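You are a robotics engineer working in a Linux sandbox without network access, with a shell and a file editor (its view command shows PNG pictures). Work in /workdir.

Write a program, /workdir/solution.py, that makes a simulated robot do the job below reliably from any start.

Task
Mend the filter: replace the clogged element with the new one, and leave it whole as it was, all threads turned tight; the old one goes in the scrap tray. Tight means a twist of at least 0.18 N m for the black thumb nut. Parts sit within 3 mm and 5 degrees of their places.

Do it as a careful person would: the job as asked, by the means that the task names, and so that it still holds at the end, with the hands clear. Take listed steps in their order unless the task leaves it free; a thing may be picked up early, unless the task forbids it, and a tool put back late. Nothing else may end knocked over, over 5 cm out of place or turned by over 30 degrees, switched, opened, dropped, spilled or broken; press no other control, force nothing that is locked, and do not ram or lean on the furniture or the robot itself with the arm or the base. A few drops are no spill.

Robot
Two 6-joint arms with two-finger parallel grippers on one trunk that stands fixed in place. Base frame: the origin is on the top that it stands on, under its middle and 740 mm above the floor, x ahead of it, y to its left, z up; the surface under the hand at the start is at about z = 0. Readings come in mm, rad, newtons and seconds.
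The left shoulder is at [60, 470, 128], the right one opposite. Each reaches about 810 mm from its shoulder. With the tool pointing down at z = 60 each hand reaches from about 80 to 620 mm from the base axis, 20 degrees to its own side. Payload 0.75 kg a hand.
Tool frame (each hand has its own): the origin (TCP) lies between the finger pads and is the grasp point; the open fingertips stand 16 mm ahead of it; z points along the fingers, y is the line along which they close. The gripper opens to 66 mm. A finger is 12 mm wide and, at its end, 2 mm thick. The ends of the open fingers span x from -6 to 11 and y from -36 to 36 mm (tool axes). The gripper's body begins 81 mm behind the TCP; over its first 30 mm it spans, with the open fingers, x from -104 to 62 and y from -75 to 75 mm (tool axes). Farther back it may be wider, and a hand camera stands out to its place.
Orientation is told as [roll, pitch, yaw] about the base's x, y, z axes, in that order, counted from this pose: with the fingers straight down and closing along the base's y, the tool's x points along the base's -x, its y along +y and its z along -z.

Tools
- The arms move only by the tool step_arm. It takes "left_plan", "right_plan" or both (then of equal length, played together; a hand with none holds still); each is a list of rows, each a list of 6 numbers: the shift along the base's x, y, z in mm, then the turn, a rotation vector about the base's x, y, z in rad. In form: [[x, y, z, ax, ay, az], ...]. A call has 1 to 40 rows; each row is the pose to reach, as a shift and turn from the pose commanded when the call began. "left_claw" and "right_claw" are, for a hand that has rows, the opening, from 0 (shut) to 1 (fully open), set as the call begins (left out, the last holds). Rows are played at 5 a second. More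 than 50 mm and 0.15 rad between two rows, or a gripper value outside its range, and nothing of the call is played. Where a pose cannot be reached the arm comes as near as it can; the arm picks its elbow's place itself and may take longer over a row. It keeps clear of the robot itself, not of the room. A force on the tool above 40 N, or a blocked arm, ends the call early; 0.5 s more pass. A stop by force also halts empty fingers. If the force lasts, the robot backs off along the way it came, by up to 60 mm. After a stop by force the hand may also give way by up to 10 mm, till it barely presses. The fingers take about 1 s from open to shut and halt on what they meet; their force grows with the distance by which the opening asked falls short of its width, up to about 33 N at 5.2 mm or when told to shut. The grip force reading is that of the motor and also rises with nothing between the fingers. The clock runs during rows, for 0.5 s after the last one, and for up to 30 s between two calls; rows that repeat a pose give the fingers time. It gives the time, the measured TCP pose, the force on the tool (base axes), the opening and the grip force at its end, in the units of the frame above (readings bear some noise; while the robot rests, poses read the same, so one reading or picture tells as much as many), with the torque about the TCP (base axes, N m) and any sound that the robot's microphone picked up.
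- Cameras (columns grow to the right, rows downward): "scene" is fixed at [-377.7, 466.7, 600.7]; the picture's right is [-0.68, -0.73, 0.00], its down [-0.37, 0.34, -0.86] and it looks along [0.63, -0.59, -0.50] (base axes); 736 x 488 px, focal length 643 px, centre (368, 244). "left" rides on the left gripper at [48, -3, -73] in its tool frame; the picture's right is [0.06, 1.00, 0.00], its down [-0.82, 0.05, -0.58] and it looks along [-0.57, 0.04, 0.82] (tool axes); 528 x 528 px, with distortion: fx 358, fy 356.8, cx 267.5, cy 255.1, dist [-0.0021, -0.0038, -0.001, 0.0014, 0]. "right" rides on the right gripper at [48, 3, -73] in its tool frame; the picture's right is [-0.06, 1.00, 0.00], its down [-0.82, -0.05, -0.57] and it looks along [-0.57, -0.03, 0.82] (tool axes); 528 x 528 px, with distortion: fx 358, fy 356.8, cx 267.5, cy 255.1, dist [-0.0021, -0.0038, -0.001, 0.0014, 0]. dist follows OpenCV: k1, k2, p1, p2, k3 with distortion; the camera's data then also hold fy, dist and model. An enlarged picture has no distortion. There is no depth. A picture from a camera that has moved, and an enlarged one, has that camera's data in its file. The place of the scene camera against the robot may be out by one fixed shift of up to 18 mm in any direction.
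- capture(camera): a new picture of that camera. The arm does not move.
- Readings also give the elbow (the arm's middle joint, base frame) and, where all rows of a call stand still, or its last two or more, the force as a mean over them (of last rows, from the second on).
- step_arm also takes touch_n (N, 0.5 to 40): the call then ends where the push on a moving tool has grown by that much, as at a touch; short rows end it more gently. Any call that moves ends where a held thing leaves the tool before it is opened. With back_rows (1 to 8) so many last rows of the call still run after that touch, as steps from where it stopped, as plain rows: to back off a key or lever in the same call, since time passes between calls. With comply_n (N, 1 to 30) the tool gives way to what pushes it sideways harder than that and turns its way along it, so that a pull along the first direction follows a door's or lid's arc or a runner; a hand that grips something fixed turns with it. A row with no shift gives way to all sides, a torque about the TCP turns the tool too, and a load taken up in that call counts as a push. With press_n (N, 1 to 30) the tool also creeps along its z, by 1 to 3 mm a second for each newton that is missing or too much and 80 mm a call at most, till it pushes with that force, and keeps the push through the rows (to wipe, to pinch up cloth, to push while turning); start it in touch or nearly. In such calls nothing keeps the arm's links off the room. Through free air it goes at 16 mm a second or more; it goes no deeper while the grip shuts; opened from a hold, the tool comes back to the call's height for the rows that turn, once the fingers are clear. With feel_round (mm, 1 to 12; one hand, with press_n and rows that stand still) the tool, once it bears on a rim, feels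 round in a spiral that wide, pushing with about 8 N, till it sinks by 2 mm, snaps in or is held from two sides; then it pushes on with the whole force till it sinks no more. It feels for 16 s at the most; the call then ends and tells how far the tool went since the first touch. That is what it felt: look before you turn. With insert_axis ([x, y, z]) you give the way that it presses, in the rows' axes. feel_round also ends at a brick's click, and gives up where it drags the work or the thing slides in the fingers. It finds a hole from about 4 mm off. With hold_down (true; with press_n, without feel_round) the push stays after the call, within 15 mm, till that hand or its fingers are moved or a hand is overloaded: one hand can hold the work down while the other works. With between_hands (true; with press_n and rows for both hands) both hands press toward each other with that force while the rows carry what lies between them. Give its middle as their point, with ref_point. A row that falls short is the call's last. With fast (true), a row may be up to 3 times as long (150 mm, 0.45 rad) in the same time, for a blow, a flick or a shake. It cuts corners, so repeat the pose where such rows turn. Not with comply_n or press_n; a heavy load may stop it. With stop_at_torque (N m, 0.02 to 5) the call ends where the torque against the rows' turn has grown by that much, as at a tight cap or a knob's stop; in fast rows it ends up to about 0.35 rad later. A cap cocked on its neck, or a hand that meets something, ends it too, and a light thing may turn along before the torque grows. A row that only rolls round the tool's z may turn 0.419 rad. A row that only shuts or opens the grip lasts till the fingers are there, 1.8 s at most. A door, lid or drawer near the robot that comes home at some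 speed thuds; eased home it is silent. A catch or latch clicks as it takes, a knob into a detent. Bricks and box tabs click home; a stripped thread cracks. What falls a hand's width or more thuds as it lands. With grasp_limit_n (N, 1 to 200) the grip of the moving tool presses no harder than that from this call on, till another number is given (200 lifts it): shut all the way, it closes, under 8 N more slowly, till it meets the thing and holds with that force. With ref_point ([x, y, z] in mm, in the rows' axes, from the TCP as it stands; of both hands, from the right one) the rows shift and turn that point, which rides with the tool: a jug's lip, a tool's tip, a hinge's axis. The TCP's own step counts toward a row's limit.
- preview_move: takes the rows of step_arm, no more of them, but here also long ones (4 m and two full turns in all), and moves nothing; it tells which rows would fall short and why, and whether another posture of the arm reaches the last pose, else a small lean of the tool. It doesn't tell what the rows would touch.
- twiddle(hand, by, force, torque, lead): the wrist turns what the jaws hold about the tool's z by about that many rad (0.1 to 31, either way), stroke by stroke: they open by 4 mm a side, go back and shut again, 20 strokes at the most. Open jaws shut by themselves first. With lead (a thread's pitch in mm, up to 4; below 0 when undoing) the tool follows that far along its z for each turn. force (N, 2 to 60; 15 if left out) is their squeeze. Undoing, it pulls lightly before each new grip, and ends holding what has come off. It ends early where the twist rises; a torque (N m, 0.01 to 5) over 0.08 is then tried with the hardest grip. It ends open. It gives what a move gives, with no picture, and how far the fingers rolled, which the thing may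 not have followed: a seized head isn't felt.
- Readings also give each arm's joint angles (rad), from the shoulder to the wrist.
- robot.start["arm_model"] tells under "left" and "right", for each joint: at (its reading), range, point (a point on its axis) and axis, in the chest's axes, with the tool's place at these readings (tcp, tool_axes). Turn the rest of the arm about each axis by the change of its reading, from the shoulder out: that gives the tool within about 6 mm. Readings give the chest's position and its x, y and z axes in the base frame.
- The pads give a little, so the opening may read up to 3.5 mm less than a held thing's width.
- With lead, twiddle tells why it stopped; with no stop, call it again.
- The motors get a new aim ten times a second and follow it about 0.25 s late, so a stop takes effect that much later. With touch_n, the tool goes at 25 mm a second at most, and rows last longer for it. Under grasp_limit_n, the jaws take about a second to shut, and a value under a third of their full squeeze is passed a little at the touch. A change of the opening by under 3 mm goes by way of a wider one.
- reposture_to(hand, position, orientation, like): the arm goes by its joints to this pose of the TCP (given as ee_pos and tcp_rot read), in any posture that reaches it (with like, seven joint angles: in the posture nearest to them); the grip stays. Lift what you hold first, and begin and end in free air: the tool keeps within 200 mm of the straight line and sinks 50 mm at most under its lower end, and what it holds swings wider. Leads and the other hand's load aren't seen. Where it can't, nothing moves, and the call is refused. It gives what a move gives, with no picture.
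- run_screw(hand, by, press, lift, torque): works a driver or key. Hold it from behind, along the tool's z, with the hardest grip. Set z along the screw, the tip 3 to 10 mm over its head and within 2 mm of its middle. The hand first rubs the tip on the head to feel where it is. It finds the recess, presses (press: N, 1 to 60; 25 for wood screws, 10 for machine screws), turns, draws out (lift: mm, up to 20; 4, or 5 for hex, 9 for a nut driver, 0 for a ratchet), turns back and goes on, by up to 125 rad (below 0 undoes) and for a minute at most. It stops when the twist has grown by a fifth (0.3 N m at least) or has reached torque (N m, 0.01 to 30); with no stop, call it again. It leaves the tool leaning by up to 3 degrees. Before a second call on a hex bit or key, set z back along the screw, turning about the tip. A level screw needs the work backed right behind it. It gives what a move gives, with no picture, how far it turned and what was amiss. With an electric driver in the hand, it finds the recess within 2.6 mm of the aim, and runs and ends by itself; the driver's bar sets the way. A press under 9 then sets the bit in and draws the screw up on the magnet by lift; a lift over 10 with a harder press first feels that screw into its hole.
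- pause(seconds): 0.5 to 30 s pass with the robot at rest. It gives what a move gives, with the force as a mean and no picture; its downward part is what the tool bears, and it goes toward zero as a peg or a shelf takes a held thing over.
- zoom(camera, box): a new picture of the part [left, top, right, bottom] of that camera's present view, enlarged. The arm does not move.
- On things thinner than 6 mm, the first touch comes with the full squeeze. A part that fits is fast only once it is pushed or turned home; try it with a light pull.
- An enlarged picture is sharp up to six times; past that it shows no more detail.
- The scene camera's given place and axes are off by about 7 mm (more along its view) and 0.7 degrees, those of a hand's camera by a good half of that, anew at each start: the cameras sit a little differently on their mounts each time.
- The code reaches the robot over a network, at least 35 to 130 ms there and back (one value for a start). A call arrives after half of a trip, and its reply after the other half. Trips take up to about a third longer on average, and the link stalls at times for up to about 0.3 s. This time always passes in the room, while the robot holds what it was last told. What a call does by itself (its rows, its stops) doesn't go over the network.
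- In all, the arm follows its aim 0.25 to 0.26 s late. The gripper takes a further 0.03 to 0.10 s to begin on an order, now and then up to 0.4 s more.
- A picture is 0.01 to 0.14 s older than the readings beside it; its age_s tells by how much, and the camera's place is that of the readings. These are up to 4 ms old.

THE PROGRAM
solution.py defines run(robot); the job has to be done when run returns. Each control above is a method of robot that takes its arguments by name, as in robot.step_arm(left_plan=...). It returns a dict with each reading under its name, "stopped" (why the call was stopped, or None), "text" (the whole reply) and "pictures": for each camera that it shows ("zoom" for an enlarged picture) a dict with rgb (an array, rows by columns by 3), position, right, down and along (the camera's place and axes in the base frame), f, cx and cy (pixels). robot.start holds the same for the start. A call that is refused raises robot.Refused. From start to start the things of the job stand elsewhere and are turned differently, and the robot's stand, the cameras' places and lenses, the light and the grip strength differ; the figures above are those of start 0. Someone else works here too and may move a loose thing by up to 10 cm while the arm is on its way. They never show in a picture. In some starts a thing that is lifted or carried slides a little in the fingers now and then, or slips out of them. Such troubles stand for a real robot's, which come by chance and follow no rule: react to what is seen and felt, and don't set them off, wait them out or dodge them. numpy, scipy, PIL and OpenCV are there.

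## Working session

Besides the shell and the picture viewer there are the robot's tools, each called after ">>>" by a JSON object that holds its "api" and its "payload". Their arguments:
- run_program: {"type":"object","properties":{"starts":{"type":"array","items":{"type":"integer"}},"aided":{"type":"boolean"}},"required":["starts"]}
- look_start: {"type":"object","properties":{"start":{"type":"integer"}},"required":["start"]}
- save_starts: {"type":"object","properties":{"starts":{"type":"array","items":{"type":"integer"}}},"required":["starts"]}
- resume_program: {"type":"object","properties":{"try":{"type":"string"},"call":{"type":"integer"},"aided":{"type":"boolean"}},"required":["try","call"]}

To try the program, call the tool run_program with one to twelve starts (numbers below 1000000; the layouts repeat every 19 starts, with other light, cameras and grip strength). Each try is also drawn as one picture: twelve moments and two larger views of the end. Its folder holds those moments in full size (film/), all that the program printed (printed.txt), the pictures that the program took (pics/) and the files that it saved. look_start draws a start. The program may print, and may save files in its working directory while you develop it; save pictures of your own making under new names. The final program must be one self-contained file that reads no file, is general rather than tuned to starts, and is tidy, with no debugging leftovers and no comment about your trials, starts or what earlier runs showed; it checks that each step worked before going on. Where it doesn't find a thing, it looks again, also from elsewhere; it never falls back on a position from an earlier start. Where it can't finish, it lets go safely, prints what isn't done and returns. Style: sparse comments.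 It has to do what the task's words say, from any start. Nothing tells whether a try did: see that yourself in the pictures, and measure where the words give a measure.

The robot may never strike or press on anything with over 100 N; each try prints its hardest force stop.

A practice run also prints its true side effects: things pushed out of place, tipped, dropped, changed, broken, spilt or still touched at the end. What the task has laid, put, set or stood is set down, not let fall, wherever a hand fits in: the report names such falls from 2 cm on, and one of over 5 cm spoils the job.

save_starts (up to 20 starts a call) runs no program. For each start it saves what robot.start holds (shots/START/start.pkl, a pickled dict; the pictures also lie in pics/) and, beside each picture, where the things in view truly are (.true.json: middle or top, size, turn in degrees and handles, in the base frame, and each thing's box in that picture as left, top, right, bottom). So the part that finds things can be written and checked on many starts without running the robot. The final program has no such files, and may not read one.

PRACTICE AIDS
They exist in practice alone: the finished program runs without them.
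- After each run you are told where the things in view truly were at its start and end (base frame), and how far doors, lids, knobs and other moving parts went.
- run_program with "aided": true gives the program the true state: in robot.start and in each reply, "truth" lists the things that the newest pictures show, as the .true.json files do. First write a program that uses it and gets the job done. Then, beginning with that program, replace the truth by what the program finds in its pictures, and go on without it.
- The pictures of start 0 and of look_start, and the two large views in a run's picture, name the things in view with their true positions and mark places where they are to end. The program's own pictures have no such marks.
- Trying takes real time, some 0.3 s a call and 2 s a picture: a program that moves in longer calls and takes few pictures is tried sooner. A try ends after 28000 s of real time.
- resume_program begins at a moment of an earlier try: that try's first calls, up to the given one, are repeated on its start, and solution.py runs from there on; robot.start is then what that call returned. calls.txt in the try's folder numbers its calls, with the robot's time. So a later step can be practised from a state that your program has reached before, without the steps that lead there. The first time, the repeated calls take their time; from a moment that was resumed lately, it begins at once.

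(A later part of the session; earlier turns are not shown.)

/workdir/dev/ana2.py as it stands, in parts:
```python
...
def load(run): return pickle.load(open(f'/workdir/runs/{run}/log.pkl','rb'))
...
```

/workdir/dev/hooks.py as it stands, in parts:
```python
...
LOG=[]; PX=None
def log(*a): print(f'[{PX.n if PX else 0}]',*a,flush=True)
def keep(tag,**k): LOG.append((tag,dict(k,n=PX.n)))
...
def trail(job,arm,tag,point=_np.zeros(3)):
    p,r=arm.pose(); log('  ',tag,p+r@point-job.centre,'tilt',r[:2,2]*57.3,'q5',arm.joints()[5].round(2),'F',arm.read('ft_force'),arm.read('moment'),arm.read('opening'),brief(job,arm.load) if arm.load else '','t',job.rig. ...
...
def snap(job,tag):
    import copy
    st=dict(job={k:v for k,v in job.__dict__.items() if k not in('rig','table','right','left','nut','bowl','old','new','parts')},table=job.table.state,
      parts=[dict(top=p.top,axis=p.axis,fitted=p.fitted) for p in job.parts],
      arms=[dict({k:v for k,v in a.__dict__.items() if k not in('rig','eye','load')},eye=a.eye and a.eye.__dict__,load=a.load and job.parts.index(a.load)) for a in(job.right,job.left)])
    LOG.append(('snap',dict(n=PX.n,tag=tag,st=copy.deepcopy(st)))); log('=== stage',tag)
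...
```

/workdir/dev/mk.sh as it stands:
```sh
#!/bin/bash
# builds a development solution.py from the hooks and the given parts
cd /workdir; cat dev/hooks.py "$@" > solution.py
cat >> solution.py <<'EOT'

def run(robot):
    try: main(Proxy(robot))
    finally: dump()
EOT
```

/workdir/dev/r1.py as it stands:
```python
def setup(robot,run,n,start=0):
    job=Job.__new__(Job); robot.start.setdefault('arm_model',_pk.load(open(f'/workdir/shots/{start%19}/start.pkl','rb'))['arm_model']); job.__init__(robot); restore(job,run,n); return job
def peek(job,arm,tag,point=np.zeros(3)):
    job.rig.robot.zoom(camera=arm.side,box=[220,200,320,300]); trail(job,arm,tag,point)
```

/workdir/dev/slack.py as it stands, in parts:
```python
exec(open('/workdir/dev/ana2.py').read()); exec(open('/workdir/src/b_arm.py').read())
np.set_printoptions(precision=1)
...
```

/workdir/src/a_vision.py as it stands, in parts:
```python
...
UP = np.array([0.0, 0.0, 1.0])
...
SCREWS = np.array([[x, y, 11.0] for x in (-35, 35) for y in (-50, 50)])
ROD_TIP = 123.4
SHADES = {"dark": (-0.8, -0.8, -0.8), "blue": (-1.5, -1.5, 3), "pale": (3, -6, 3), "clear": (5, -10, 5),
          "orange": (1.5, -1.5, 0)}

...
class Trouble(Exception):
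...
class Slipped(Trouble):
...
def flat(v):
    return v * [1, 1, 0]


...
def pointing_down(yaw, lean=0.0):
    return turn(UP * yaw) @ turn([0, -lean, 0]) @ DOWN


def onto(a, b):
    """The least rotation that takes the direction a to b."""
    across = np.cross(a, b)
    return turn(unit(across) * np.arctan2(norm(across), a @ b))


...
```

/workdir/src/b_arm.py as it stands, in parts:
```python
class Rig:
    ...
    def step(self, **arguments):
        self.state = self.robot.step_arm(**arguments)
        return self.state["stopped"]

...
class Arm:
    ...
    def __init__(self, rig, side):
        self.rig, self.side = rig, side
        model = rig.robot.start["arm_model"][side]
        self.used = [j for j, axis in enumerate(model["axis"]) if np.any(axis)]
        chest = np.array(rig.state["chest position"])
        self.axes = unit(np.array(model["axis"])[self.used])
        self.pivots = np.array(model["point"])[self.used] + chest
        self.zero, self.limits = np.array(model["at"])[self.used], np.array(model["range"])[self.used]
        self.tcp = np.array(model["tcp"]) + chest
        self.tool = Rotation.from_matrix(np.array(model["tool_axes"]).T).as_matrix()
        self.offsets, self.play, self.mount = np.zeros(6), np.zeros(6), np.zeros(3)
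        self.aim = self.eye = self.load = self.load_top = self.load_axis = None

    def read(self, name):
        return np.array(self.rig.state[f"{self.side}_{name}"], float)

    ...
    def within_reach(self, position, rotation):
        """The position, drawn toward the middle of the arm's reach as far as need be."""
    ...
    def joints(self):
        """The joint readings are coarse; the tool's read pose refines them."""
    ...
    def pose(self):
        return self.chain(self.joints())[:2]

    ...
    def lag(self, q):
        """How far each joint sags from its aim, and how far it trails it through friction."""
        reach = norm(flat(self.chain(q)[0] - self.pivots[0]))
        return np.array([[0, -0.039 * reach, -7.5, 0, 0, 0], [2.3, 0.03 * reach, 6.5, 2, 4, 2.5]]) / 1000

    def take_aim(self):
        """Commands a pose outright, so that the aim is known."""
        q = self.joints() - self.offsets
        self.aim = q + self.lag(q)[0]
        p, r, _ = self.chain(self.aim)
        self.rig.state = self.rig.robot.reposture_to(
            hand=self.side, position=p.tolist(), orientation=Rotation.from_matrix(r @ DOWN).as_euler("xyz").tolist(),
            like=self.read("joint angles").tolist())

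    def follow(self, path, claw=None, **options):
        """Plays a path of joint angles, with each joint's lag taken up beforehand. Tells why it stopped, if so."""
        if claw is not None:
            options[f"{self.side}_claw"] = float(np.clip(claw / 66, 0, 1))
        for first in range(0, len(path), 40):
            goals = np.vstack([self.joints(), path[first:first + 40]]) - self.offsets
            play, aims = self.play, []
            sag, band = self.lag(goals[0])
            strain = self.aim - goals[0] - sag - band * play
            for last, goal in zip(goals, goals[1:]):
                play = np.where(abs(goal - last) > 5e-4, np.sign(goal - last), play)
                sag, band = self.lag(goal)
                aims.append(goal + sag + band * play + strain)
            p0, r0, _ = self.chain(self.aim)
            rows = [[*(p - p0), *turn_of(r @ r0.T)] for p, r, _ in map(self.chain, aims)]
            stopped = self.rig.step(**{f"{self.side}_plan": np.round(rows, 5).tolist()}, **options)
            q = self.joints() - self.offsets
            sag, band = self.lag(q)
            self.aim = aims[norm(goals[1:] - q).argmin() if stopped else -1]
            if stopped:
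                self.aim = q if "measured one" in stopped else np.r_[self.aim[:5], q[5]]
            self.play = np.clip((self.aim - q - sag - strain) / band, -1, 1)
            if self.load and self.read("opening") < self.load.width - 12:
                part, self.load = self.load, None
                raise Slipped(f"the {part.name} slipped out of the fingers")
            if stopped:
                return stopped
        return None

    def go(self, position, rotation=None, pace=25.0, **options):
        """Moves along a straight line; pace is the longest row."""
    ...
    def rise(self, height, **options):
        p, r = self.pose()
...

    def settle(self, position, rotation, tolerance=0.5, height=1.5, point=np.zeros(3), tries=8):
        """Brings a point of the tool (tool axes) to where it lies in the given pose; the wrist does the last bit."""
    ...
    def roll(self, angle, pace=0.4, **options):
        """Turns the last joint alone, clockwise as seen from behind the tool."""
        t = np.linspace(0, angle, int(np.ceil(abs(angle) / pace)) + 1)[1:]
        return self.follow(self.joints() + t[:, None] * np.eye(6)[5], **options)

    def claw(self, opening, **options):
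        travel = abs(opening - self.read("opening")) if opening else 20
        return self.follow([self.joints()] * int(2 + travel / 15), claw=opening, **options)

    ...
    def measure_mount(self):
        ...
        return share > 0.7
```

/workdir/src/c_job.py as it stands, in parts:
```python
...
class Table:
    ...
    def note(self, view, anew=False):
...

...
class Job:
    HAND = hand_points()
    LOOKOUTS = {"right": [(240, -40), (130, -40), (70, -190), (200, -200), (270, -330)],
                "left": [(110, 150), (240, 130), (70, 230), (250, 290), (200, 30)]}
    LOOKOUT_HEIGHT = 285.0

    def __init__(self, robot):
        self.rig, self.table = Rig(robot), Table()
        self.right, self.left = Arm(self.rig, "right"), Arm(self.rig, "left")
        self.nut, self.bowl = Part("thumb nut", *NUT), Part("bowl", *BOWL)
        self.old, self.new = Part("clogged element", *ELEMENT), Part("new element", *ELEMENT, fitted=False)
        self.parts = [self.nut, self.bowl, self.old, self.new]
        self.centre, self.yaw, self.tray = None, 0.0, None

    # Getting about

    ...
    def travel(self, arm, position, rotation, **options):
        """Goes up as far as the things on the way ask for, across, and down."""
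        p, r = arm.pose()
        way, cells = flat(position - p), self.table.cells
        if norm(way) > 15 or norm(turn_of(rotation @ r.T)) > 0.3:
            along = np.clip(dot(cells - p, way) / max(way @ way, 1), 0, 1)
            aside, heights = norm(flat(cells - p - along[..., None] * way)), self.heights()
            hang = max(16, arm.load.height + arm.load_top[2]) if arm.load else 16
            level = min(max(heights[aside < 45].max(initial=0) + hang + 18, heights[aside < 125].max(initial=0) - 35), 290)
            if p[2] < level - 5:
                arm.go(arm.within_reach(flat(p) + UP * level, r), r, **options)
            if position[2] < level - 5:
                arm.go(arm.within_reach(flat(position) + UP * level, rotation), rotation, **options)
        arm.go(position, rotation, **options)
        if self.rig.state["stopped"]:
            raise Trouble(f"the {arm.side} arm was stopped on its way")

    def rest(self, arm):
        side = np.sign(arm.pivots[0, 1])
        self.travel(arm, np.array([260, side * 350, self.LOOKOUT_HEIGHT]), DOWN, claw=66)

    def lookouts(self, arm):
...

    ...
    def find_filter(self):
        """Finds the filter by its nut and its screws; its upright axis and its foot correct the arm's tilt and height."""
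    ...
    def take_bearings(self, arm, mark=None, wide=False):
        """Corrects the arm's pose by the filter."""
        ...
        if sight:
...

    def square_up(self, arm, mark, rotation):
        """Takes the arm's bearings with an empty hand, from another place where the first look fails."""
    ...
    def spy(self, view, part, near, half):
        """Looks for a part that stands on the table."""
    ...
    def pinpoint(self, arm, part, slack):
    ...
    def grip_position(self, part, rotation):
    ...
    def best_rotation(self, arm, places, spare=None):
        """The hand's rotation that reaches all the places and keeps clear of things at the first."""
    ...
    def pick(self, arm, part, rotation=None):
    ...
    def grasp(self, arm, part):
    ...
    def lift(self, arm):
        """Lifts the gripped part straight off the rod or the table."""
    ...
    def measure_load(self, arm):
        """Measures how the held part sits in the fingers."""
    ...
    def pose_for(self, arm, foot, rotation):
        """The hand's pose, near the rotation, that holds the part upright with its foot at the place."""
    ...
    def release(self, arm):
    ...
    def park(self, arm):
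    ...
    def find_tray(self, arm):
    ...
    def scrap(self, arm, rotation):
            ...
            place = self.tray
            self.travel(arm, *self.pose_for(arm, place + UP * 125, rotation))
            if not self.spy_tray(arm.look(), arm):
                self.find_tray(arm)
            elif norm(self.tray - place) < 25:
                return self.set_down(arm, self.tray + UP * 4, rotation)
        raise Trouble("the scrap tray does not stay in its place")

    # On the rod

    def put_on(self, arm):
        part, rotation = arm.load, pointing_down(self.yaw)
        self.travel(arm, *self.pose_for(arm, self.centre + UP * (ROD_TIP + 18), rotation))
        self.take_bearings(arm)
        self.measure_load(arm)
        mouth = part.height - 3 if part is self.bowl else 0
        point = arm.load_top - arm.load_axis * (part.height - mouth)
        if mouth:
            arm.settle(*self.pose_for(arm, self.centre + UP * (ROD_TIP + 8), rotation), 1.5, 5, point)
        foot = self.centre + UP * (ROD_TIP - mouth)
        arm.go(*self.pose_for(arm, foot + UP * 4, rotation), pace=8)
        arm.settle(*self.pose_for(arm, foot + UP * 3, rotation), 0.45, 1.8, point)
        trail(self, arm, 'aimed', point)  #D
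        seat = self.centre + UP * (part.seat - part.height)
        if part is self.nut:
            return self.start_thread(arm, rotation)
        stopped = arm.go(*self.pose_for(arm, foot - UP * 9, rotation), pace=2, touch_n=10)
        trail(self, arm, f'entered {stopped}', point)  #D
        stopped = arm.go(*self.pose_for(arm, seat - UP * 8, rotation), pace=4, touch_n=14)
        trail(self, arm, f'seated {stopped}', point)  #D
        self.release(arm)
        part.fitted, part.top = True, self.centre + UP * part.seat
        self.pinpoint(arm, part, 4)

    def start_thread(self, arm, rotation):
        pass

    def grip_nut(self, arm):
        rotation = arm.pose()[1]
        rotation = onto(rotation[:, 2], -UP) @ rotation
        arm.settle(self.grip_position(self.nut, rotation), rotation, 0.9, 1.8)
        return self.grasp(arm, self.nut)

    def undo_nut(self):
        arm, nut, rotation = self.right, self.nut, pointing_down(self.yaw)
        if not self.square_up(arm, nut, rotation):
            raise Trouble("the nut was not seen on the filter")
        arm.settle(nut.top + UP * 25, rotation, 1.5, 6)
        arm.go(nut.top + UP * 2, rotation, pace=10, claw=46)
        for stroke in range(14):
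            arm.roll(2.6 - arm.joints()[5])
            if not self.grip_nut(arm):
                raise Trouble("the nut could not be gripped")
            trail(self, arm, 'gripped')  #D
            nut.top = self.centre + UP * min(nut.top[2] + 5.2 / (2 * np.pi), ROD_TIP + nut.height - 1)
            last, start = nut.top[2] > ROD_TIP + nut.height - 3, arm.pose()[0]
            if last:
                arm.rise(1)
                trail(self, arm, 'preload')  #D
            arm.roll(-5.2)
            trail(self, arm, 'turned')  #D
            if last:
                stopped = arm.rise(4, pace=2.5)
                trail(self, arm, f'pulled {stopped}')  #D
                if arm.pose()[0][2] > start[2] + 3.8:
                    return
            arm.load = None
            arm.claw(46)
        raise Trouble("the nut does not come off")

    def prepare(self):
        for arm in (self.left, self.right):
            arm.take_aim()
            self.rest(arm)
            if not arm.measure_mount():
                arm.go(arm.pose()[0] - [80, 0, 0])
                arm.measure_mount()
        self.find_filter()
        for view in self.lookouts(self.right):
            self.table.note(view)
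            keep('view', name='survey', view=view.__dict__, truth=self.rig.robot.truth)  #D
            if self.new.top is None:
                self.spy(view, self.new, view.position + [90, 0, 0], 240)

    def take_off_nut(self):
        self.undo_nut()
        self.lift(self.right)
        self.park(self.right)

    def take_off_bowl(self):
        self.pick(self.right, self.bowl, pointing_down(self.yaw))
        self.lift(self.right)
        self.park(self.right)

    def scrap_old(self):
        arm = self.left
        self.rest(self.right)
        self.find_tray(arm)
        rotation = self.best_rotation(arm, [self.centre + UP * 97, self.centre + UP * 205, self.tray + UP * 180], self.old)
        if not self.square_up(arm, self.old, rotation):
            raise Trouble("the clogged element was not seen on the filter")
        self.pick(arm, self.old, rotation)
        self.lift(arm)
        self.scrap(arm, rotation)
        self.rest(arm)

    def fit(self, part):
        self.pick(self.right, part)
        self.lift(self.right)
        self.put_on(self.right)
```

```bash
cd /workdir && head -12 runs/018_start0/printed.txt | cut -c1-200; python - <<'E'
import pickle,numpy as np
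np.set_printoptions(suppress=True,linewidth=200,precision=3)
L=pickle.load(open('/workdir/runs/018_start0/log.pkl','rb'))
for t,k in L[:16]:
    if t=='step_arm': r=k['res']; print(k['n'],np.array(k['args']['right_plan'][-1]),r['right_ee_pos'],r['right_joint angles'],r['right_ft_force'])
E
```

```text
[225]    wound [  1.65   1.11 123.99] tilt [ 0.47 -1.06] q5 -2.69 F [1.7 4.3 2.2] [-0.13  0.22 -0.06] 28.1 T[205 -10 131] tilt 0 yaw 132.0 t 360.1
[225]       settle [-1.65 -1.11  2.41] [ 0.69 -0.11  0.  ]
[226]       settle [-1.77 -1.24  2.38] [ 0.59  0.03 -0.05]
[227]       settle [-1.75 -1.1   2.48] [ 0.3   0.12 -0.05]
[228]       settle [-1.76 -1.02  2.49] [-0.1   0.25 -0.05]
[229]       settle [-1.71 -0.86  0.8 ] [-0.4   0.26  0.09]
[230]       settle [-1.55 -0.69  0.47] [-0.46  0.21  0.12]
[231]       settle [6.85 2.04 0.37] [ 0.49 -0.94 -0.28]
[232]       settle [5.86 2.97 1.39] [ 0.89 -0.67 -0.34]
[234]    aimed [ -0.71  -1.96 125.7 ] tilt [ 0.43 -0.9 ] q5 -2.68 F [-3.1 -9.8 -1.2] [-0.16  0.11 -0.01] 28.1 T[203 -13 133] tilt 0 yaw 132.0 t 367.9
[236]    down [  1.34   0.55 124.19] tilt [ 0.8  -0.01] q5 -2.68 F [ 2.7  6.  13.4] [-0.27  0.16 -0.01] 28.1 T[205 -10 131] tilt 0 yaw 132.0 t 369.5
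[238]    r [  1.54   0.27 124.19] tilt [0.74 0.01] q5 -2.3 F [ 1.1  3.  12.1] [-0.33 -0.12  0.02] 28.1 T[205 -10 131] tilt 0 yaw 110.0 t 370.4
224 [-0.17  -0.086 -0.008  0.144 -0.072 -2.372] [211.8, -10.5, 140.4] [1.285, 0.489, 0.0, 1.168, -0.08, 1.529, -2.667] [1.7, 4.3, 2.2]
226 [-3.478 -0.395  3.425  0.011 -0.001  0.   ] [211.8, -10.5, 140.4] [1.285, 0.487, 0.0, 1.169, -0.082, 1.525, -2.667] [5.3, 11.9, 1.6]
227 [-1.45  -1.214  1.939  0.006  0.001 -0.   ] [211.8, -10.6, 140.3] [1.285, 0.482, 0.0, 1.178, -0.082, 1.517, -2.667] [6.7, 17.1, 2.2]
228 [-1.406 -1.012  1.994  0.003  0.002 -0.001] [211.8, -10.7, 140.3] [1.285, 0.476, 0.0, 1.189, -0.082, 1.506, -2.667] [7.5, 20.2, 0.7]
229 [-1.367 -0.834  1.999 -0.001  0.003 -0.001] [211.8, -11.0, 142.0] [1.285, 0.471, 0.0, 1.192, -0.08, 1.503, -2.665] [8.2, 20.9, -0.4]
230 [-1.3   -0.727 -0.091 -0.004  0.007 -0.001] [211.7, -11.1, 142.3] [1.285, 0.469, 0.0, 1.194, -0.079, 1.503, -2.665] [9.3, 23.5, -1.6]
231 [-1.184 -0.589 -0.071 -0.003  0.006 -0.001] [203.7, -13.7, 142.4] [1.293, 0.468, 0.0, 1.196, -0.065, 1.524, -2.665] [3.9, 12.5, -0.9]
232 [  5.565   1.952 -10.726  -0.014  -0.007  -0.003] [204.6, -14.5, 141.4] [1.293, 0.469, 0.0, 1.194, -0.072, 1.527, -2.665] [-3.0, -9.4, -2.6]
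233 [ 4.735  2.35   1.3    0.015 -0.01  -0.004] [209.5, -13.6, 142.2] [1.286, 0.473, 0.0, 1.189, -0.079, 1.522, -2.665] [-3.1, -9.8, -1.2]
235 [-0.403 -1.423 -9.634 -0.004  0.002  0.001] [211.4, -11.3, 140.6] [1.285, 0.471, 0.0, 1.197, -0.08, 1.499, -2.665] [2.7, 6.0, 13.4]
237 [-0.024  0.033 -0.002  0.023 -0.009 -0.401] [211.4, -11.4, 140.5] [1.285, 0.469, 0.0, 1.197, -0.079, 1.499, -2.278] [1.1, 3.0, 12.1]
239 [-0.01   0.04  -0.001  0.023 -0.009 -0.399] [211.5, -11.5, 140.3] [1.281, 0.469, 0.0, 1.197, -0.068, 1.497, -1.883] [0.4, 5.3, 11.6]
```

```bash
cd /workdir && python - <<'E'
p='src/b_arm.py'; s=open(p).read()
s=s.replace("            strain = self.aim - goals[0] - sag - band * play\n","            strain = np.clip(self.aim - goals[0] - sag - band * play, -band - 0.003, band + 0.003)\n")
old=s[s.index("            q = self.joints() - self.offsets\n            sag, band = self.lag(q)"):s.index("            if self.load and self.read")]
new='''            q = self.joints() - self.offsets
            sag, band = self.lag(q)
            self.aim, self.play = aims[-1], np.clip((aims[-1] - q - sag - strain) / band, -1, 1)
            self.twist = self.read("moment") @ self.pose()[1][:, 2]
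            if stopped:
                self.take_aim()
'''
s=s.replace(old,new)
s=s.replace("        self.aim = q + self.lag(q)[0]\n","        self.aim, self.play = q + self.lag(q)[0], np.zeros(6)\n")
s=s.replace("        self.aim = self.eye = self.load","        self.aim = self.twist = self.eye = self.load")
open(p,'w').write(s)
p='src/c_job.py'; s=open(p).read()
old=s[s.index("            if p[2] < level - 5:"):s.index("    def rest(self")]
new='''            if p[2] < level - 5:
                stages.append((arm.within_reach(flat(p) + UP * level, r), r))
            if position[2] < level - 5:
                stages.append((arm.within_reach(flat(position) + UP * level, rotation), rotation))
        if any(arm.go(*stage, **options) for stage in stages + [(position, rotation)]):
            raise Trouble(f"the {arm.side} arm was stopped on its way")

'''
s=s.replace(old,new).replace("way, cells = flat(position - p), self.table.cells","way, cells, stages = flat(position - p), self.table.cells, []")
open(p,'w').write(s)
E
cat > dev/r2.py <<'E'
def main(robot):
    job=setup(robot,'018_start0',264); arm=job.right; nut=job.nut
    nut.top,nut.axis,nut.fitted=job.centre+UP*140.5,UP,True
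    arm.take_aim()
    for stroke in range(8):
        arm.load=None; arm.claw(46); arm.roll(-2.6-arm.joints()[5]); job.grip_nut(arm); peek(job,arm,'grip'); snap(job,f'g{stroke}')
        if stroke<5: st=arm.roll(5.2,stop_at_torque=0.12); log('twist',arm.twist)
        else:
            for i in range(26):
                arm.roll(0.2); log('twist',round(arm.twist,2),arm.joints()[5].round(2))
                if arm.twist>0.13: break
            st=arm.twist>0.13
        peek(job,arm,'turned'); nut.top=nut.top-UP*.83
        if st: break
    for i in range(8):
        arm.roll(0.04); log('twist',round(arm.twist,2)); peek(job,arm,'t')
        if arm.twist>0.3: break
    arm.load=None; arm.claw(60); arm.rise(40); robot.capture(camera='right')
E
dev/mk.sh src/a_vision.py src/b_arm.py src/c_job.py dev/r1.py dev/r2.py
```

```text
(no output)
```

>>> {"api": "resume_program", "payload": {"try": "018_start0", "call": 264, "aided": true}}

```text
start 0: the program crashed; ended at 486 s after 95 calls; force stops 0; side effects: vf nut is still touched; picture: runs/019_start0/film.png
truly, at the start (base frame, mm): element middle [258.0, -204.0, 28.0], turned 82.0 degrees; clear filter bowl middle [205.0, -10.0, 80.0], turned -90.0 degrees; black thumb nut middle [205.0, -10.0, 126.0], turned -90.0 degrees; clogged element middle [205.0, -10.0, 79.0], turned -90.0 degrees; scrap tray top [161.0, 153.0, 4.0], turned -62.0 degrees; filter leaflet middle [457.0, -102.0, 133.0], turned -79.0 degrees; scrap tray middle [161.0, 153.0, 18.0], turned -62.0 degrees
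truly, at the end (base frame, mm): element middle [205.0, -11.0, 79.0], turned 77.0 degrees; clear filter bowl middle [205.0, -10.0, 80.0], turned -89.0 degrees; black thumb nut middle [205.0, -10.0, 125.0], turned 72.0 degrees; clogged element middle [163.0, 143.0, 32.0], turned -90.0 degrees; scrap tray top [162.0, 152.0, 4.0], turned -61.0 degrees; scrap tray middle [162.0, 152.0, 18.0], turned -61.0 degrees; filter leaflet middle [457.0, -102.0, 133.0], turned -79.0 degrees; medium yellow-capped cup middle [383.0, 625.0, 84.0], turned 95.0 degrees
4
[319] twist -0.08 0.17
[320] twist -0.09 0.37
[321] twist -0.05 0.57
[322] twist -0.09 0.76
[323] twist -0.06 0.96
[324] twist -0.08 1.16
[325] twist -0.09 1.37
[326] twist -0.05 1.56
[327] twist -0.06 1.76
[328] twist -0.1 1.96
[329] twist -0.07 2.16
[330] twist -0.04 2.36
[331] twist -0.09 2.55
[332]    turned [  1.41  -2.26 135.57] tilt [-0.12 -0.48] q5 2.55 F [-2.2 -6.9  0.1] [ 0.27 -0.28  0.09] 28.8 T[205 -10 126] tilt 0 yaw -154.0 t 463.1
[334]       settle [-0.35 -0.41 -1.32] [ 0.07 -0.22 -0.  ]
[335] grasp thumb nut 28.8
[336]    grip [ -0.34  -0.99 136.99] tilt [-0.18 -0.29] q5 -2.6 F [-1.3 -4.2  0. ] [ 0.08  0.08 -0.03] 28.8 T[205 -10 126] tilt 0 yaw -154.0 t 469.0
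[336] === stage g6
[337] twist -0.08 -2.41
[338] twist -0.02 -2.21
[339] twist -0.01 -2.01
[340] twist -0.04 -1.81
[341] twist -0.06 -1.61
[342] twist -0.05 -1.41
[343] twist -0.08 -1.22
[344] twist -0.17 -1.04
[345] twist -0.29 -0.86
[346] twist -0.28 -0.69
[347] twist -0.4 -0.53
[348] twist -0.53 -0.38
[349] twist -0.6 -0.24
[350] twist -0.63 -0.11
[351] twist -0.41 0.06
[352] twist -0.57 0.21
[353] twist -0.42 0.37
[354] twist -0.38 0.53
[355] twist -0.3 0.7
[356] twist -0.53 0.84
[357] twist -0.83 0.96
[358] twist -0.03 1.16
Traceback (most recent call last):
  File "solution.py", line 1081, in run
    try: main(Proxy(robot))
         ~~~~^^^^^^^^^^^^^^
  File "solution.py", line 1070, in main
    arm.roll(0.2); log('twist',round(arm.twist,2),arm.joints()[5].round(2))
    ~~~~~~~~^^^^^
  File "solution.py", line 573, in roll
    return self.follow(self.joints() + t[:, None] * np.eye(6)[5], **options)
           ~~~~~~~~~~~^^^^^^^^^^^^^^^^^^^^^^^^^^^^^^^^^^^^^^^^^^^^^^^^^^^^^^
  File "solution.py", line 511, in follow
    stopped = self.rig.step(**{f"{self.side}_plan": np.round(rows, 5).tolist()}, **options)
  File "solution.py", line 384, in step
    self.state = self.robot.step_arm(**arguments)
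                 ~~~~~~~~~~~~~~~~~~~^^^^^^^^^^^^^
  File "solution.py", line 18, in f
    res=getattr(s._r,name)(**k); s.n+=1
Refused: row 1 steps farther than a row can; nothing moved
```

```bash
cd /workdir && cut -c1-190 runs/019_start0/printed.txt | grep -v "twist 0.0[0-9] \|twist -0.0"
```

```text
[267]       settle [-1.46 -0.72  0.13] [-1.15  1.18  0.  ]
[268]       settle [0.32 0.75 1.03] [-0.1   0.36 -0.46]
[269] grasp thumb nut 28.3
[270]    grip [ -1.07  -1.41 139.46] tilt [0.36 0.09] q5 -2.6 F [-2.1 -7.5 -0.2] [ 0.19 -0.1   0.05] 28.3 T[205 -10 131] tilt 0 yaw -167.0 t 389.7
[270] === stage g0
[272]    turned [  1.03  -1.93 138.51] tilt [ 0.22 -0.39] q5 2.59 F [-0.8 -6.2  1.2] [ 0.13 -0.1   0.07] 28.0 T[205 -10 130] tilt 0 yaw -106.0 t 393.4
[274]       settle [-1.92 -0.89  1.23] [-0.24  0.15 -0.  ]
[275]       settle [ 0.06 -1.42  1.23] [-0.41 -0.39 -0.06]
[276]       settle [0.45 0.05 1.49] [ 0.07 -0.36 -0.13]
[277] grasp thumb nut 28.3
[278]    grip [ -1.22  -1.69 138.27] tilt [-0.55 -0.29] q5 -2.59 F [0.2 0.5 1.9] [-0.13  0.07 -0.01] 28.3 T[205 -10 130] tilt 0 yaw -106.0 t 401.3
[278] === stage g1
[280]    turned [  0.98  -2.28 137.89] tilt [-0.35 -0.52] q5 2.6 F [0.4 0.  0.5] [ 0.23 -0.29  0.05] 28.2 T[205 -10 129] tilt 0 yaw -46.0 t 405.3
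[282]       settle [-0.05  0.92  1.01] [ 0.43 -0.48 -0.  ]
[283]       settle [1.03 0.44 1.12] [ 0.33 -0.75 -0.4 ]
[284]       settle [ 0.49 -0.07  1.14] [ 0.17 -0.59 -0.51]
[285] grasp thumb nut 28.6
[286]    grip [  0.13  -0.66 137.59] tilt [-0.38 -0.14] q5 -2.6 F [2.1 5.5 2.2] [-0.25  0.08 -0.03] 28.6 T[205 -10 129] tilt 0 yaw -44.0 t 413.0
[286] === stage g2
[288]    turned [  0.8   -0.76 137.14] tilt [-0.22 -0.12] q5 2.6 F [-0.2 -4.7 -0.3] [ 0.32 -0.09  0.05] 29.0 T[205 -10 128] tilt 0 yaw 17.0 t 416.2
[290]       settle [ 0.37 -0.83  0.61] [-0.03 -0.43 -0.  ]
[291]       settle [ 0.36 -0.76  0.62] [-0.02 -0.43 -0.1 ]
[292] grasp thumb nut 28.8
[293]    grip [ -0.36  -1.06 137.4 ] tilt [-0.2  -0.33] q5 -2.6 F [ 0.3 -2.7  0.1] [ 0.12 -0.02  0.04] 28.8 T[205 -10 128] tilt 0 yaw 17.0 t 423.7
[293] === stage g3
[295]    turned [  1.    -1.59 136.68] tilt [-0.2  -0.48] q5 2.6 F [0.4 0.9 1.1] [0.24 0.22 0.04] 28.7 T[205 -10 127] tilt 0 yaw 79.0 t 426.9
[297]       settle [-0.08  0.7   0.41] [ 0.56 -0.23 -0.  ]
[298] grasp thumb nut 28.7
[299]    grip [ -0.89  -1.41 136.88] tilt [-0.25 -0.61] q5 -2.59 F [ 0.2 -1.9 -0.6] [ 0.23 -0.04  0.01] 28.7 T[205 -10 127] tilt 0 yaw 79.0 t 433.5
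[299] === stage g4
[301]    turned [  1.02  -1.96 136.29] tilt [-0.23 -0.59] q5 2.59 F [-0.4 -2.3  0. ] [ 0.32 -0.06  0.05] 28.7 T[205 -10 127] tilt 0 yaw 142.0 t 437.5
[303]       settle [-0.3   0.75  0.15] [ 0.59 -0.22 -0.  ]
[304] grasp thumb nut 28.8
[305]    grip [ -0.95  -1.56 136.39] tilt [-0.4  -0.57] q5 -2.6 F [-1.4 -3.1  0.2] [ 0.25 -0.05  0.01] 28.8 T[205 -10 127] tilt 0 yaw 142.0 t 443.2
[305] === stage g5
[328] twist -0.1 1.96
[332]    turned [  1.41  -2.26 135.57] tilt [-0.12 -0.48] q5 2.55 F [-2.2 -6.9  0.1] [ 0.27 -0.28  0.09] 28.8 T[205 -10 126] tilt 0 yaw -154.0 t 463.1
[334]       settle [-0.35 -0.41 -1.32] [ 0.07 -0.22 -0.  ]
[335] grasp thumb nut 28.8
[336]    grip [ -0.34  -0.99 136.99] tilt [-0.18 -0.29] q5 -2.6 F [-1.3 -4.2  0. ] [ 0.08  0.08 -0.03] 28.8 T[205 -10 126] tilt 0 yaw -154.0 t 469.0
[336] === stage g6
[344] twist -0.17 -1.04
[345] twist -0.29 -0.86
[346] twist -0.28 -0.69
[347] twist -0.4 -0.53
[348] twist -0.53 -0.38
[349] twist -0.6 -0.24
[350] twist -0.63 -0.11
[351] twist -0.41 0.06
[352] twist -0.57 0.21
[353] twist -0.42 0.37
[354] twist -0.38 0.53
[355] twist -0.3 0.7
[356] twist -0.53 0.84
[357] twist -0.83 0.96
Traceback (most recent call last):
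  File "solution.py", line 1081, in run
    try: main(Proxy(robot))
         ~~~~^^^^^^^^^^^^^^
  File "solution.py", line 1070, in main
    arm.roll(0.2); log('twist',round(arm.twist,2),arm.joints()[5].round(2))
    ~~~~~~~~^^^^^
  File "solution.py", line 573, in roll
    return self.follow(self.joints() + t[:, None] * np.eye(6)[5], **options)
           ~~~~~~~~~~~^^^^^^^^^^^^^^^^^^^^^^^^^^^^^^^^^^^^^^^^^^^^^^^^^^^^^^
  File "solution.py", line 511, in follow
    stopped = self.rig.step(**{f"{self.side}_plan": np.round(rows, 5).tolist()}, **options)
  File "solution.py", line 384, in step
    self.state = self.robot.step_arm(**arguments)
                 ~~~~~~~~~~~~~~~~~~~^^^^^^^^^^^^^
  File "solution.py", line 18, in f
    res=getattr(s._r,name)(**k); s.n+=1
Refused: row 1 steps farther than a row can; nothing moved
```

```bash
cd /workdir && python - <<'E'
import pickle,numpy as np
np.set_printoptions(suppress=True,linewidth=200,precision=3)
L=pickle.load(open('/workdir/runs/019_start0/log.pkl','rb'))
for t,k in L:
    if t=='step_arm' and k['n']>=341:
        r=k['res']; extra=[l for l in r['text'].split('\n') if l and not l.startswith(('left','right','chest','t:'))]
        print(k['n'],r['right_ee_pos'],r['right_joint angles'][-1],r['right_moment'],r['right_opening'],r['right_gripper_force'],extra,[key for key in r if 'sound' in key])
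E
grep -n "twist" src/b_arm.py; sed -n '/def follow/,/def go/p' src/b_arm.py
```

```text
341 [209.8, -11.0, 135.5] -1.59 [0.13, 0.1, 0.06] 28.8 33.0 [] []
342 [209.9, -10.8, 135.5] -1.393 [0.1, -0.01, 0.05] 28.8 33.1 [] []
343 [210.1, -10.5, 135.5] -1.203 [0.02, 0.07, 0.08] 28.8 33.0 [] []
344 [210.3, -10.1, 135.5] -1.018 [0.02, 0.07, 0.17] 28.8 32.8 [] []
345 [210.6, -10.1, 135.5] -0.846 [0.3, -0.05, 0.29] 28.8 33.2 [] []
346 [211.0, -10.4, 135.4] -0.672 [-0.1, -0.11, 0.28] 28.3 32.9 [] []
347 [211.2, -10.6, 135.4] -0.511 [-0.06, -0.14, 0.4] 27.9 33.2 [] []
348 [211.3, -10.8, 135.4] -0.363 [0.21, -0.17, 0.53] 28.1 33.0 [] []
349 [211.5, -11.4, 135.1] -0.225 [0.26, -0.13, 0.6] 28.2 33.0 [] []
350 [211.1, -12.2, 135.3] -0.087 [0.22, -0.06, 0.63] 28.4 33.5 [] []
351 [210.0, -13.8, 135.3] 0.082 [0.14, 0.12, 0.41] 28.2 32.8 [] []
352 [208.8, -15.2, 135.6] 0.23 [0.17, -0.02, 0.57] 27.8 32.7 [] []
353 [209.4, -13.9, 135.5] 0.389 [-0.3, 0.1, 0.42] 27.8 33.1 [] []
354 [208.2, -14.0, 135.4] 0.548 [0.03, 0.14, 0.38] 27.9 33.1 [] []
355 [206.0, -14.0, 135.5] 0.719 [-0.33, 0.09, 0.3] 27.5 32.9 [] []
356 [204.1, -14.1, 135.7] 0.86 [-0.27, 0.1, 0.53] 27.0 32.6 [] []
357 [203.8, -13.5, 135.6] 0.974 [-0.14, 0.19, 0.83] 27.0 32.4 [] []
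358 [201.1, -12.0, 135.7] 1.176 [-0.17, 0.01, 0.03] 24.8 32.8 [] []
36:        self.aim = self.twist = self.eye = self.load = self.load_top = self.load_axis = None
141:            self.twist = self.read("moment") @ self.pose()[1][:, 2]
    def follow(self, path, claw=None, **options):
        """Plays a path of joint angles, with each joint's lag taken up beforehand. Tells why it stopped, if so."""
        if claw is not None:
            options[f"{self.side}_claw"] = float(np.clip(claw / 66, 0, 1))
        for first in range(0, len(path), 40):
            goals = np.vstack([self.joints(), path[first:first + 40]]) - self.offsets
            play, aims = self.play, []
            sag, band = self.lag(goals[0])
            strain = np.clip(self.aim - goals[0] - sag - band * play, -band - 0.003, band + 0.003)
            for last, goal in zip(goals, goals[1:]):
                play = np.where(abs(goal - last) > 5e-4, np.sign(goal - last), play)
                sag, band = self.lag(goal)
                aims.append(goal + sag + band * play + strain)
            p0, r0, _ = self.chain(self.aim)
            rows = [[*(p - p0), *turn_of(r @ r0.T)] for p, r, _ in map(self.chain, aims)]
            stopped = self.rig.step(**{f"{self.side}_plan": np.round(rows, 5).tolist()}, **options)
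            q = self.joints() - self.offsets
            sag, band = self.lag(q)
            self.aim, self.play = aims[-1], np.clip((aims[-1] - q - sag - strain) / band, -1, 1)
            self.twist = self.read("moment") @ self.pose()[1][:, 2]
            if stopped:
                self.take_aim()
            if self.load and self.read("opening") < self.load.width - 12:
                part, self.load = self.load, None
                raise Slipped(f"the {part.name} slipped out of the fingers")
            if stopped:
                return stopped
        return None

    def go(self, position, rotation=None, pace=25.0, **options):
```

```bash
cd /workdir && python - <<'E'
p='src/b_arm.py'; s=open(p).read()
s=s.replace('''            self.twist = self.read("moment") @ self.pose()[1][:, 2]\n''','').replace("self.aim = self.twist = self.eye","self.aim = self.eye")
s=s.replace("t = np.linspace(0, angle, int(np.ceil(abs(angle) / pace)) + 1)[1:]","t = np.linspace(0, angle, int(np.ceil(abs(angle) / pace)) + 1)")
s=s.replace('''                part, self.load = self.load, None
                raise Slipped(f"the {part.name} slipped out of the fingers")''','''                raise Slipped(f"the {self.load.name} slipped out of the fingers")''')
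s=s.replace('''    def claw(self''','''    def twist(self):
        """The torque against a clockwise roll."""
        return -self.read("moment") @ self.pose()[1][:, 2]

    def claw(self''')
open(p,'w').write(s)
p='src/c_job.py'; s=open(p).read()
s=s[:s.index("    # On the rod")]
s+='''    # On the rod

    def line_up_load(self, arm, mouth, roll=None):
        """Holds the load's hole, so far above its foot, just over the rod's tip. Gives the foot's place at the touch."""
        rotation, foot = pointing_down(self.yaw), self.centre + UP * (ROD_TIP - mouth)
        self.travel(arm, *self.pose_for(arm, self.centre + UP * (ROD_TIP + 20), rotation))
        self.take_bearings(arm)
        self.measure_load(arm)
        if roll is not None:
            arm.roll(roll - arm.joints()[5])
            rotation = arm.pose()[1]
        hole = arm.load_top - arm.load_axis * (arm.load.height - mouth)
        if mouth:
            arm.settle(*self.pose_for(arm, self.centre + UP * (ROD_TIP + 12), rotation), 2, 6, hole)
        arm.go(*self.pose_for(arm, foot + UP * 7, rotation), pace=8)
        arm.settle(*self.pose_for(arm, foot + UP * 6, rotation), 0.4, 2.5, hole)
        trail(self, arm, 'aimed', hole)  #D
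        return foot, rotation

    def foot_height(self, arm):
        p, r = arm.pose()
        return (p + r @ arm.load_top)[2] - arm.load.height

    def put_on(self, arm):
        """Slides the held part down the rod onto its seat."""
        part = arm.load
        seat = self.centre + UP * (part.seat - part.height)
        for _ in range(3):
            foot, rotation = self.line_up_load(arm, part.height - 3 if part is self.bowl else 0)
            for _ in range(3):
                arm.go(*self.pose_for(arm, seat - UP * 6, rotation), pace=3, touch_n=12)
                trail(self, arm, f'pushed {self.foot_height(arm) - seat[2]:.1f}')  #D
                if self.foot_height(arm) < seat[2] + 3.5:
                    self.release(arm)
                    part.fitted, part.top = True, self.centre + UP * part.seat
                    return
                arm.feel_round()
                trail(self, arm, f'felt {self.foot_height(arm) - seat[2]:.1f}')  #D
            arm.rise(ROD_TIP + 14 - self.foot_height(arm), pace=8)
        raise Trouble(f"the {part.name} does not go onto the rod")

    def held_by_thread(self, arm, start):
        arm.rise(4, pace=2.5)
        trail(self, arm, 'pulled')  #D
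        return arm.pose()[0][2] < start + 3

    def start_thread(self, arm):
        for _ in range(5):
            foot, rotation = self.line_up_load(arm, 0, -self.STROKE / 2)
            arm.go(*self.pose_for(arm, foot - UP * 6, rotation), pace=2, touch_n=10)
            trail(self, arm, f'touched {self.foot_height(arm):.1f}')  #D
            arm.rise(-1)
            arm.roll(self.STROKE, stop_at_torque=0.2)
            trail(self, arm, 'turned')  #D
            if self.held_by_thread(arm, arm.pose()[0][2]):
                arm.take_aim()
                self.nut.fitted, self.nut.top = True, self.centre + UP * (ROD_TIP + self.nut.height - 2)
                return
            arm.rise(15)
        raise Trouble("the nut does not take the thread")

    def regrip_nut(self, arm, roll):
        arm.load = None
        arm.claw(46)
        arm.roll(roll - arm.joints()[5])
        rotation = arm.pose()[1]
        rotation = onto(rotation[:, 2], -UP) @ rotation
        arm.settle(self.grip_position(self.nut, rotation), rotation, 0.9, 1.8)
        if not self.grasp(arm, self.nut):
            raise Trouble("the nut could not be gripped")
        trail(self, arm, 'gripped')  #D

    def undo_nut(self, arm):
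        nut, rotation, loose = self.nut, pointing_down(self.yaw), ROD_TIP + self.nut.height - 1
        if not self.square_up(arm, nut, rotation):
            raise Trouble("the nut was not seen on the filter")
        arm.settle(nut.top + UP * 25, rotation, 1.5, 6)
        arm.go(nut.top + UP * 2, rotation, pace=10)
        for _ in range(14):
            self.regrip_nut(arm, self.STROKE / 2)
            nut.top = self.centre + UP * min(nut.top[2] + PITCH * self.STROKE / (2 * np.pi), loose)
            nearly_off, start = nut.top[2] > loose - 1.3, arm.pose()[0][2]
            if nearly_off:
                arm.rise(1)
            arm.roll(-self.STROKE)
            trail(self, arm, 'turned')  #D
            if nearly_off and not self.held_by_thread(arm, start + 0.8):
                return
        raise Trouble("the nut does not come off")

    def tighten_nut(self, arm):
        nut = self.nut
        for _ in range(14):
            self.regrip_nut(arm, -self.STROKE / 2)
            stopped = arm.roll(self.STROKE, pace=0.2, stop_at_torque=0.12)
            trail(self, arm, 'turned')  #D
            while stopped and arm.joints()[5] < self.STROKE / 2:
                arm.roll(0.08)
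                log('   twist', arm.twist().round(2), arm.joints()[5].round(2))  #D
                if arm.twist() > self.TWIST:
                    arm.load_top = (nut.top - arm.pose()[0]) @ arm.pose()[1]
                    self.release(arm)
                    return
            nut.top = self.centre + UP * max(nut.top[2] - PITCH * self.STROKE / (2 * np.pi), nut.seat)
        raise Trouble("the nut does not get tight")

    # The steps

    def prepare(self):
        for arm in (self.left, self.right):
            arm.take_aim()
            self.rest(arm)
            if not arm.measure_mount():
                arm.go(arm.pose()[0] - [40, 0, 0])
                arm.measure_mount()
        self.find_filter()
        for view in self.lookouts(self.right):
            self.table.note(view)
            if self.new.top is None:
                self.spy(view, self.new, view.position + [90, 0, 0], 240)

    def take_off_nut(self):
        self.undo_nut(self.right)
        self.lift(self.right)
        self.park(self.right)

    def take_off_bowl(self):
        self.pick(self.right, self.bowl, pointing_down(self.yaw))
        self.lift(self.right)
        self.park(self.right)

    def scrap_old(self):
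        arm = self.left
        self.rest(self.right)
        self.find_tray(arm)
        rotation = self.best_rotation(arm, [self.centre + UP * 97, self.centre + UP * 205, self.tray + UP * 180], self.old)
        if not self.square_up(arm, self.old, rotation):
            raise Trouble("the clogged element was not seen on the filter")
        self.pick(arm, self.old, rotation)
        self.lift(arm)
        self.scrap(arm, rotation)
        self.rest(arm)

    def fit(self, part):
        self.pick(self.right, part)
        self.lift(self.right)
        if part is self.nut:
            self.start_thread(self.right)
            self.tighten_nut(self.right)
        else:
            self.put_on(self.right)
        self.square_up(self.right, part, pointing_down(self.yaw))
        self.pinpoint(self.right, part, 4)
'''
s=s.replace("    LOOKOUT_HEIGHT = 285.0\n","    LOOKOUT_HEIGHT = 285.0\n    STROKE = 5.2\n    TWIST = 0.36\n")
open(p,'w').write(s)
p='src/a_vision.py'; s=open(p).read()
s=s.replace("ROD_TIP = 123.4\n","ROD_TIP = 123.4\nPITCH = 1.0\n"); open(p,'w').write(s)
p='src/b_arm.py'; s=open(p).read()
s=s.replace('''    def twist(self''','''    def feel_round(self):
        """Presses down and feels round for the hole."""
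        self.rig.step(**{f"{self.side}_plan": [[0] * 6] * 5}, press_n=8, feel_round=3, insert_axis=[0, 0, -1])
        self.take_aim()

    def twist(self''')
open(p,'w').write(s)
E
cat > dev/m1.py <<'E'
def main(robot):
    job=Job(robot)
    try:
        job.prepare(); snap(job,'prepared'); job.take_off_nut(); snap(job,'nut off'); job.take_off_bowl(); snap(job,'bowl off'); job.scrap_old(); snap(job,'scrapped')
        job.fit(job.new); snap(job,'new on'); job.fit(job.bowl); snap(job,'bowl on'); job.fit(job.nut); snap(job,'nut on'); job.rest(job.right); log('DONE')
    except Trouble as e:
        snap(job,'trouble'); robot.capture(camera='scene'); log('TROUBLE',e)
E
sed -i 's/^    try: main(Proxy(robot))/    try: main(Proxy(robot))/' dev/mk.sh
python - <<'E'
p='/workdir/dev/hooks.py'; s=open(p).read()
s=s.replace("def log(*a): print(f'[{PX.n if PX else 0}]',*a,flush=True)","LF=open('log.txt','w')\ndef log(*a):\n    print(f'[{PX.n if PX else 0}]',*a,flush=True,file=LF)\n    if str(a[0]).startswith(('TROUBLE','DONE','!')): print(f'[{PX.n}]',*a)")
open(p,'w').write(s)
E
dev/mk.sh src/a_vision.py src/b_arm.py src/c_job.py dev/m1.py
```

```text
(no output)
```

>>> {"api": "run_program", "payload": {"starts": [0,1,2,3], "aided": true}}

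```text
start 0: the program ran to its end; ended at 526 s after 297 calls; force stops 0; side effects: none; picture: runs/020_start0/film.png
truly, at the start (base frame, mm): element middle [258.0, -204.0, 28.0], turned 82.0 degrees; clear filter bowl middle [205.0, -10.0, 80.0], turned -90.0 degrees; black thumb nut middle [205.0, -10.0, 126.0], turned -90.0 degrees; clogged element middle [205.0, -10.0, 79.0], turned -90.0 degrees; scrap tray top [161.0, 153.0, 4.0], turned -62.0 degrees; filter leaflet middle [457.0, -102.0, 133.0], turned -79.0 degrees; scrap tray middle [161.0, 153.0, 18.0], turned -62.0 degrees
truly, at the end (base frame, mm): element middle [206.0, -9.0, 79.0], turned 77.0 degrees; clear filter bowl middle [205.0, -10.0, 80.0], turned -90.0 degrees; black thumb nut middle [205.0, -10.0, 125.0], turned -159.0 degrees; clogged element middle [166.0, 141.0, 32.0], turned -90.0 degrees; scrap tray top [162.0, 152.0, 4.0], turned -62.0 degrees; scrap tray middle [162.0, 152.0, 18.0], turned -62.0 degrees; filter leaflet middle [457.0, -102.0, 133.0], turned -79.0 degrees
[297] DONE

start 1: the program ran to its end; ended at 476 s after 271 calls; force stops 0; side effects: none; picture: runs/020_start1/film.png
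truly, at the start (base frame, mm): element middle [192.0, -146.0, 28.0], turned -69.0 degrees; clear filter bowl middle [155.0, -10.0, 80.0], turned -90.0 degrees; black thumb nut middle [155.0, -10.0, 126.0], turned -90.0 degrees; clogged element middle [155.0, -10.0, 79.0], turned -90.0 degrees; scrap tray top [84.0, 151.0, 4.0], turned -99.0 degrees; filter leaflet middle [410.0, -22.0, 133.0], turned -85.0 degrees; scrap tray middle [84.0, 151.0, 18.0], turned -99.0 degrees
truly, at the end (base frame, mm): element middle [154.0, -11.0, 79.0], turned -75.0 degrees; clear filter bowl middle [155.0, -10.0, 80.0], turned -162.0 degrees; black thumb nut middle [155.0, -10.0, 125.0], turned 10.0 degrees; clogged element middle [85.0, 144.0, 32.0], turned -90.0 degrees; scrap tray top [84.0, 149.0, 4.0], turned -99.0 degrees; scrap tray middle [84.0, 149.0, 18.0], turned -99.0 degrees; filter leaflet middle [410.0, -22.0, 133.0], turned -85.0 degrees
[271] DONE

start 2: the program ran to its end; ended at 487 s after 272 calls; force stops 0; side effects: none; picture: runs/020_start2/film.png
truly, at the start (base frame, mm): element middle [302.0, 32.0, 28.0], turned 51.0 degrees; clear filter bowl middle [255.0, -60.0, 80.0], turned -90.0 degrees; black thumb nut middle [255.0, -60.0, 126.0], turned -90.0 degrees; clogged element middle [255.0, -60.0, 79.0], turned -90.0 degrees; scrap tray top [254.0, 190.0, 4.0], turned -75.0 degrees; scrap tray middle [254.0, 190.0, 18.0], turned -75.0 degrees; filter leaflet middle [565.0, -43.0, 133.0], turned -71.0 degrees; small yellow-capped cup middle [461.0, 510.0, 79.0], turned 169.0 degrees
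truly, at the end (base frame, mm): element middle [255.0, -59.0, 79.0], turned -19.0 degrees; clear filter bowl middle [255.0, -60.0, 80.0], turned -89.0 degrees; black thumb nut middle [255.0, -60.0, 125.0], turned -144.0 degrees; clogged element middle [260.0, 172.0, 32.0], turned -91.0 degrees; scrap tray top [256.0, 187.0, 4.0], turned -75.0 degrees; scrap tray middle [256.0, 187.0, 18.0], turned -75.0 degrees; small yellow-capped cup middle [461.0, 510.0, 79.0], turned 169.0 degrees; medium yellow-capped cup middle [433.0, 575.0, 84.0], turned 95.0 degrees
[272] DONE

start 3: the program ran to its end; ended at 211 s after 119 calls; force stops 0; side effects: none; picture: runs/020_start3/film.png
truly, at the start (base frame, mm): element middle [267.0, -247.0, 28.0], turned 132.0 degrees; clear filter bowl middle [255.0, -110.0, 80.0], turned -90.0 degrees; black thumb nut middle [255.0, -110.0, 126.0], turned -90.0 degrees; clogged element middle [255.0, -110.0, 79.0], turned -90.0 degrees; scrap tray top [173.0, 78.0, 4.0], turned -73.0 degrees; medium yellow-capped cup middle [433.0, 525.0, 84.0], turned 95.0 degrees; small yellow-capped cup middle [461.0, 460.0, 79.0], turned 169.0 degrees; large blue-capped cup middle [457.0, 590.0, 88.0], turned -50.0 degrees; large yellow-capped cup middle [429.0, 660.0, 88.0], turned -53.0 degrees; medium yellow-capped cup middle [459.0, 725.0, 84.0], turned 58.0 degrees; filter leaflet middle [542.0, -168.0, 133.0], turned -83.0 degrees
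truly, at the end (base frame, mm): element middle [267.0, -247.0, 28.0], turned 132.0 degrees; clear filter bowl middle [369.0, -240.0, 36.0], turned -97.0 degrees; black thumb nut middle [121.0, -93.0, 10.0], turned 86.0 degrees; clogged element middle [255.0, -110.0, 79.0], turned -90.0 degrees; scrap tray top [173.0, 78.0, 4.0], turned -73.0 degrees; scrap tray middle [173.0, 78.0, 18.0], turned -73.0 degrees; filter leaflet middle [542.0, -168.0, 133.0], turned -83.0 degrees
[119] TROUBLE the clogged element was not seen on the filter
```

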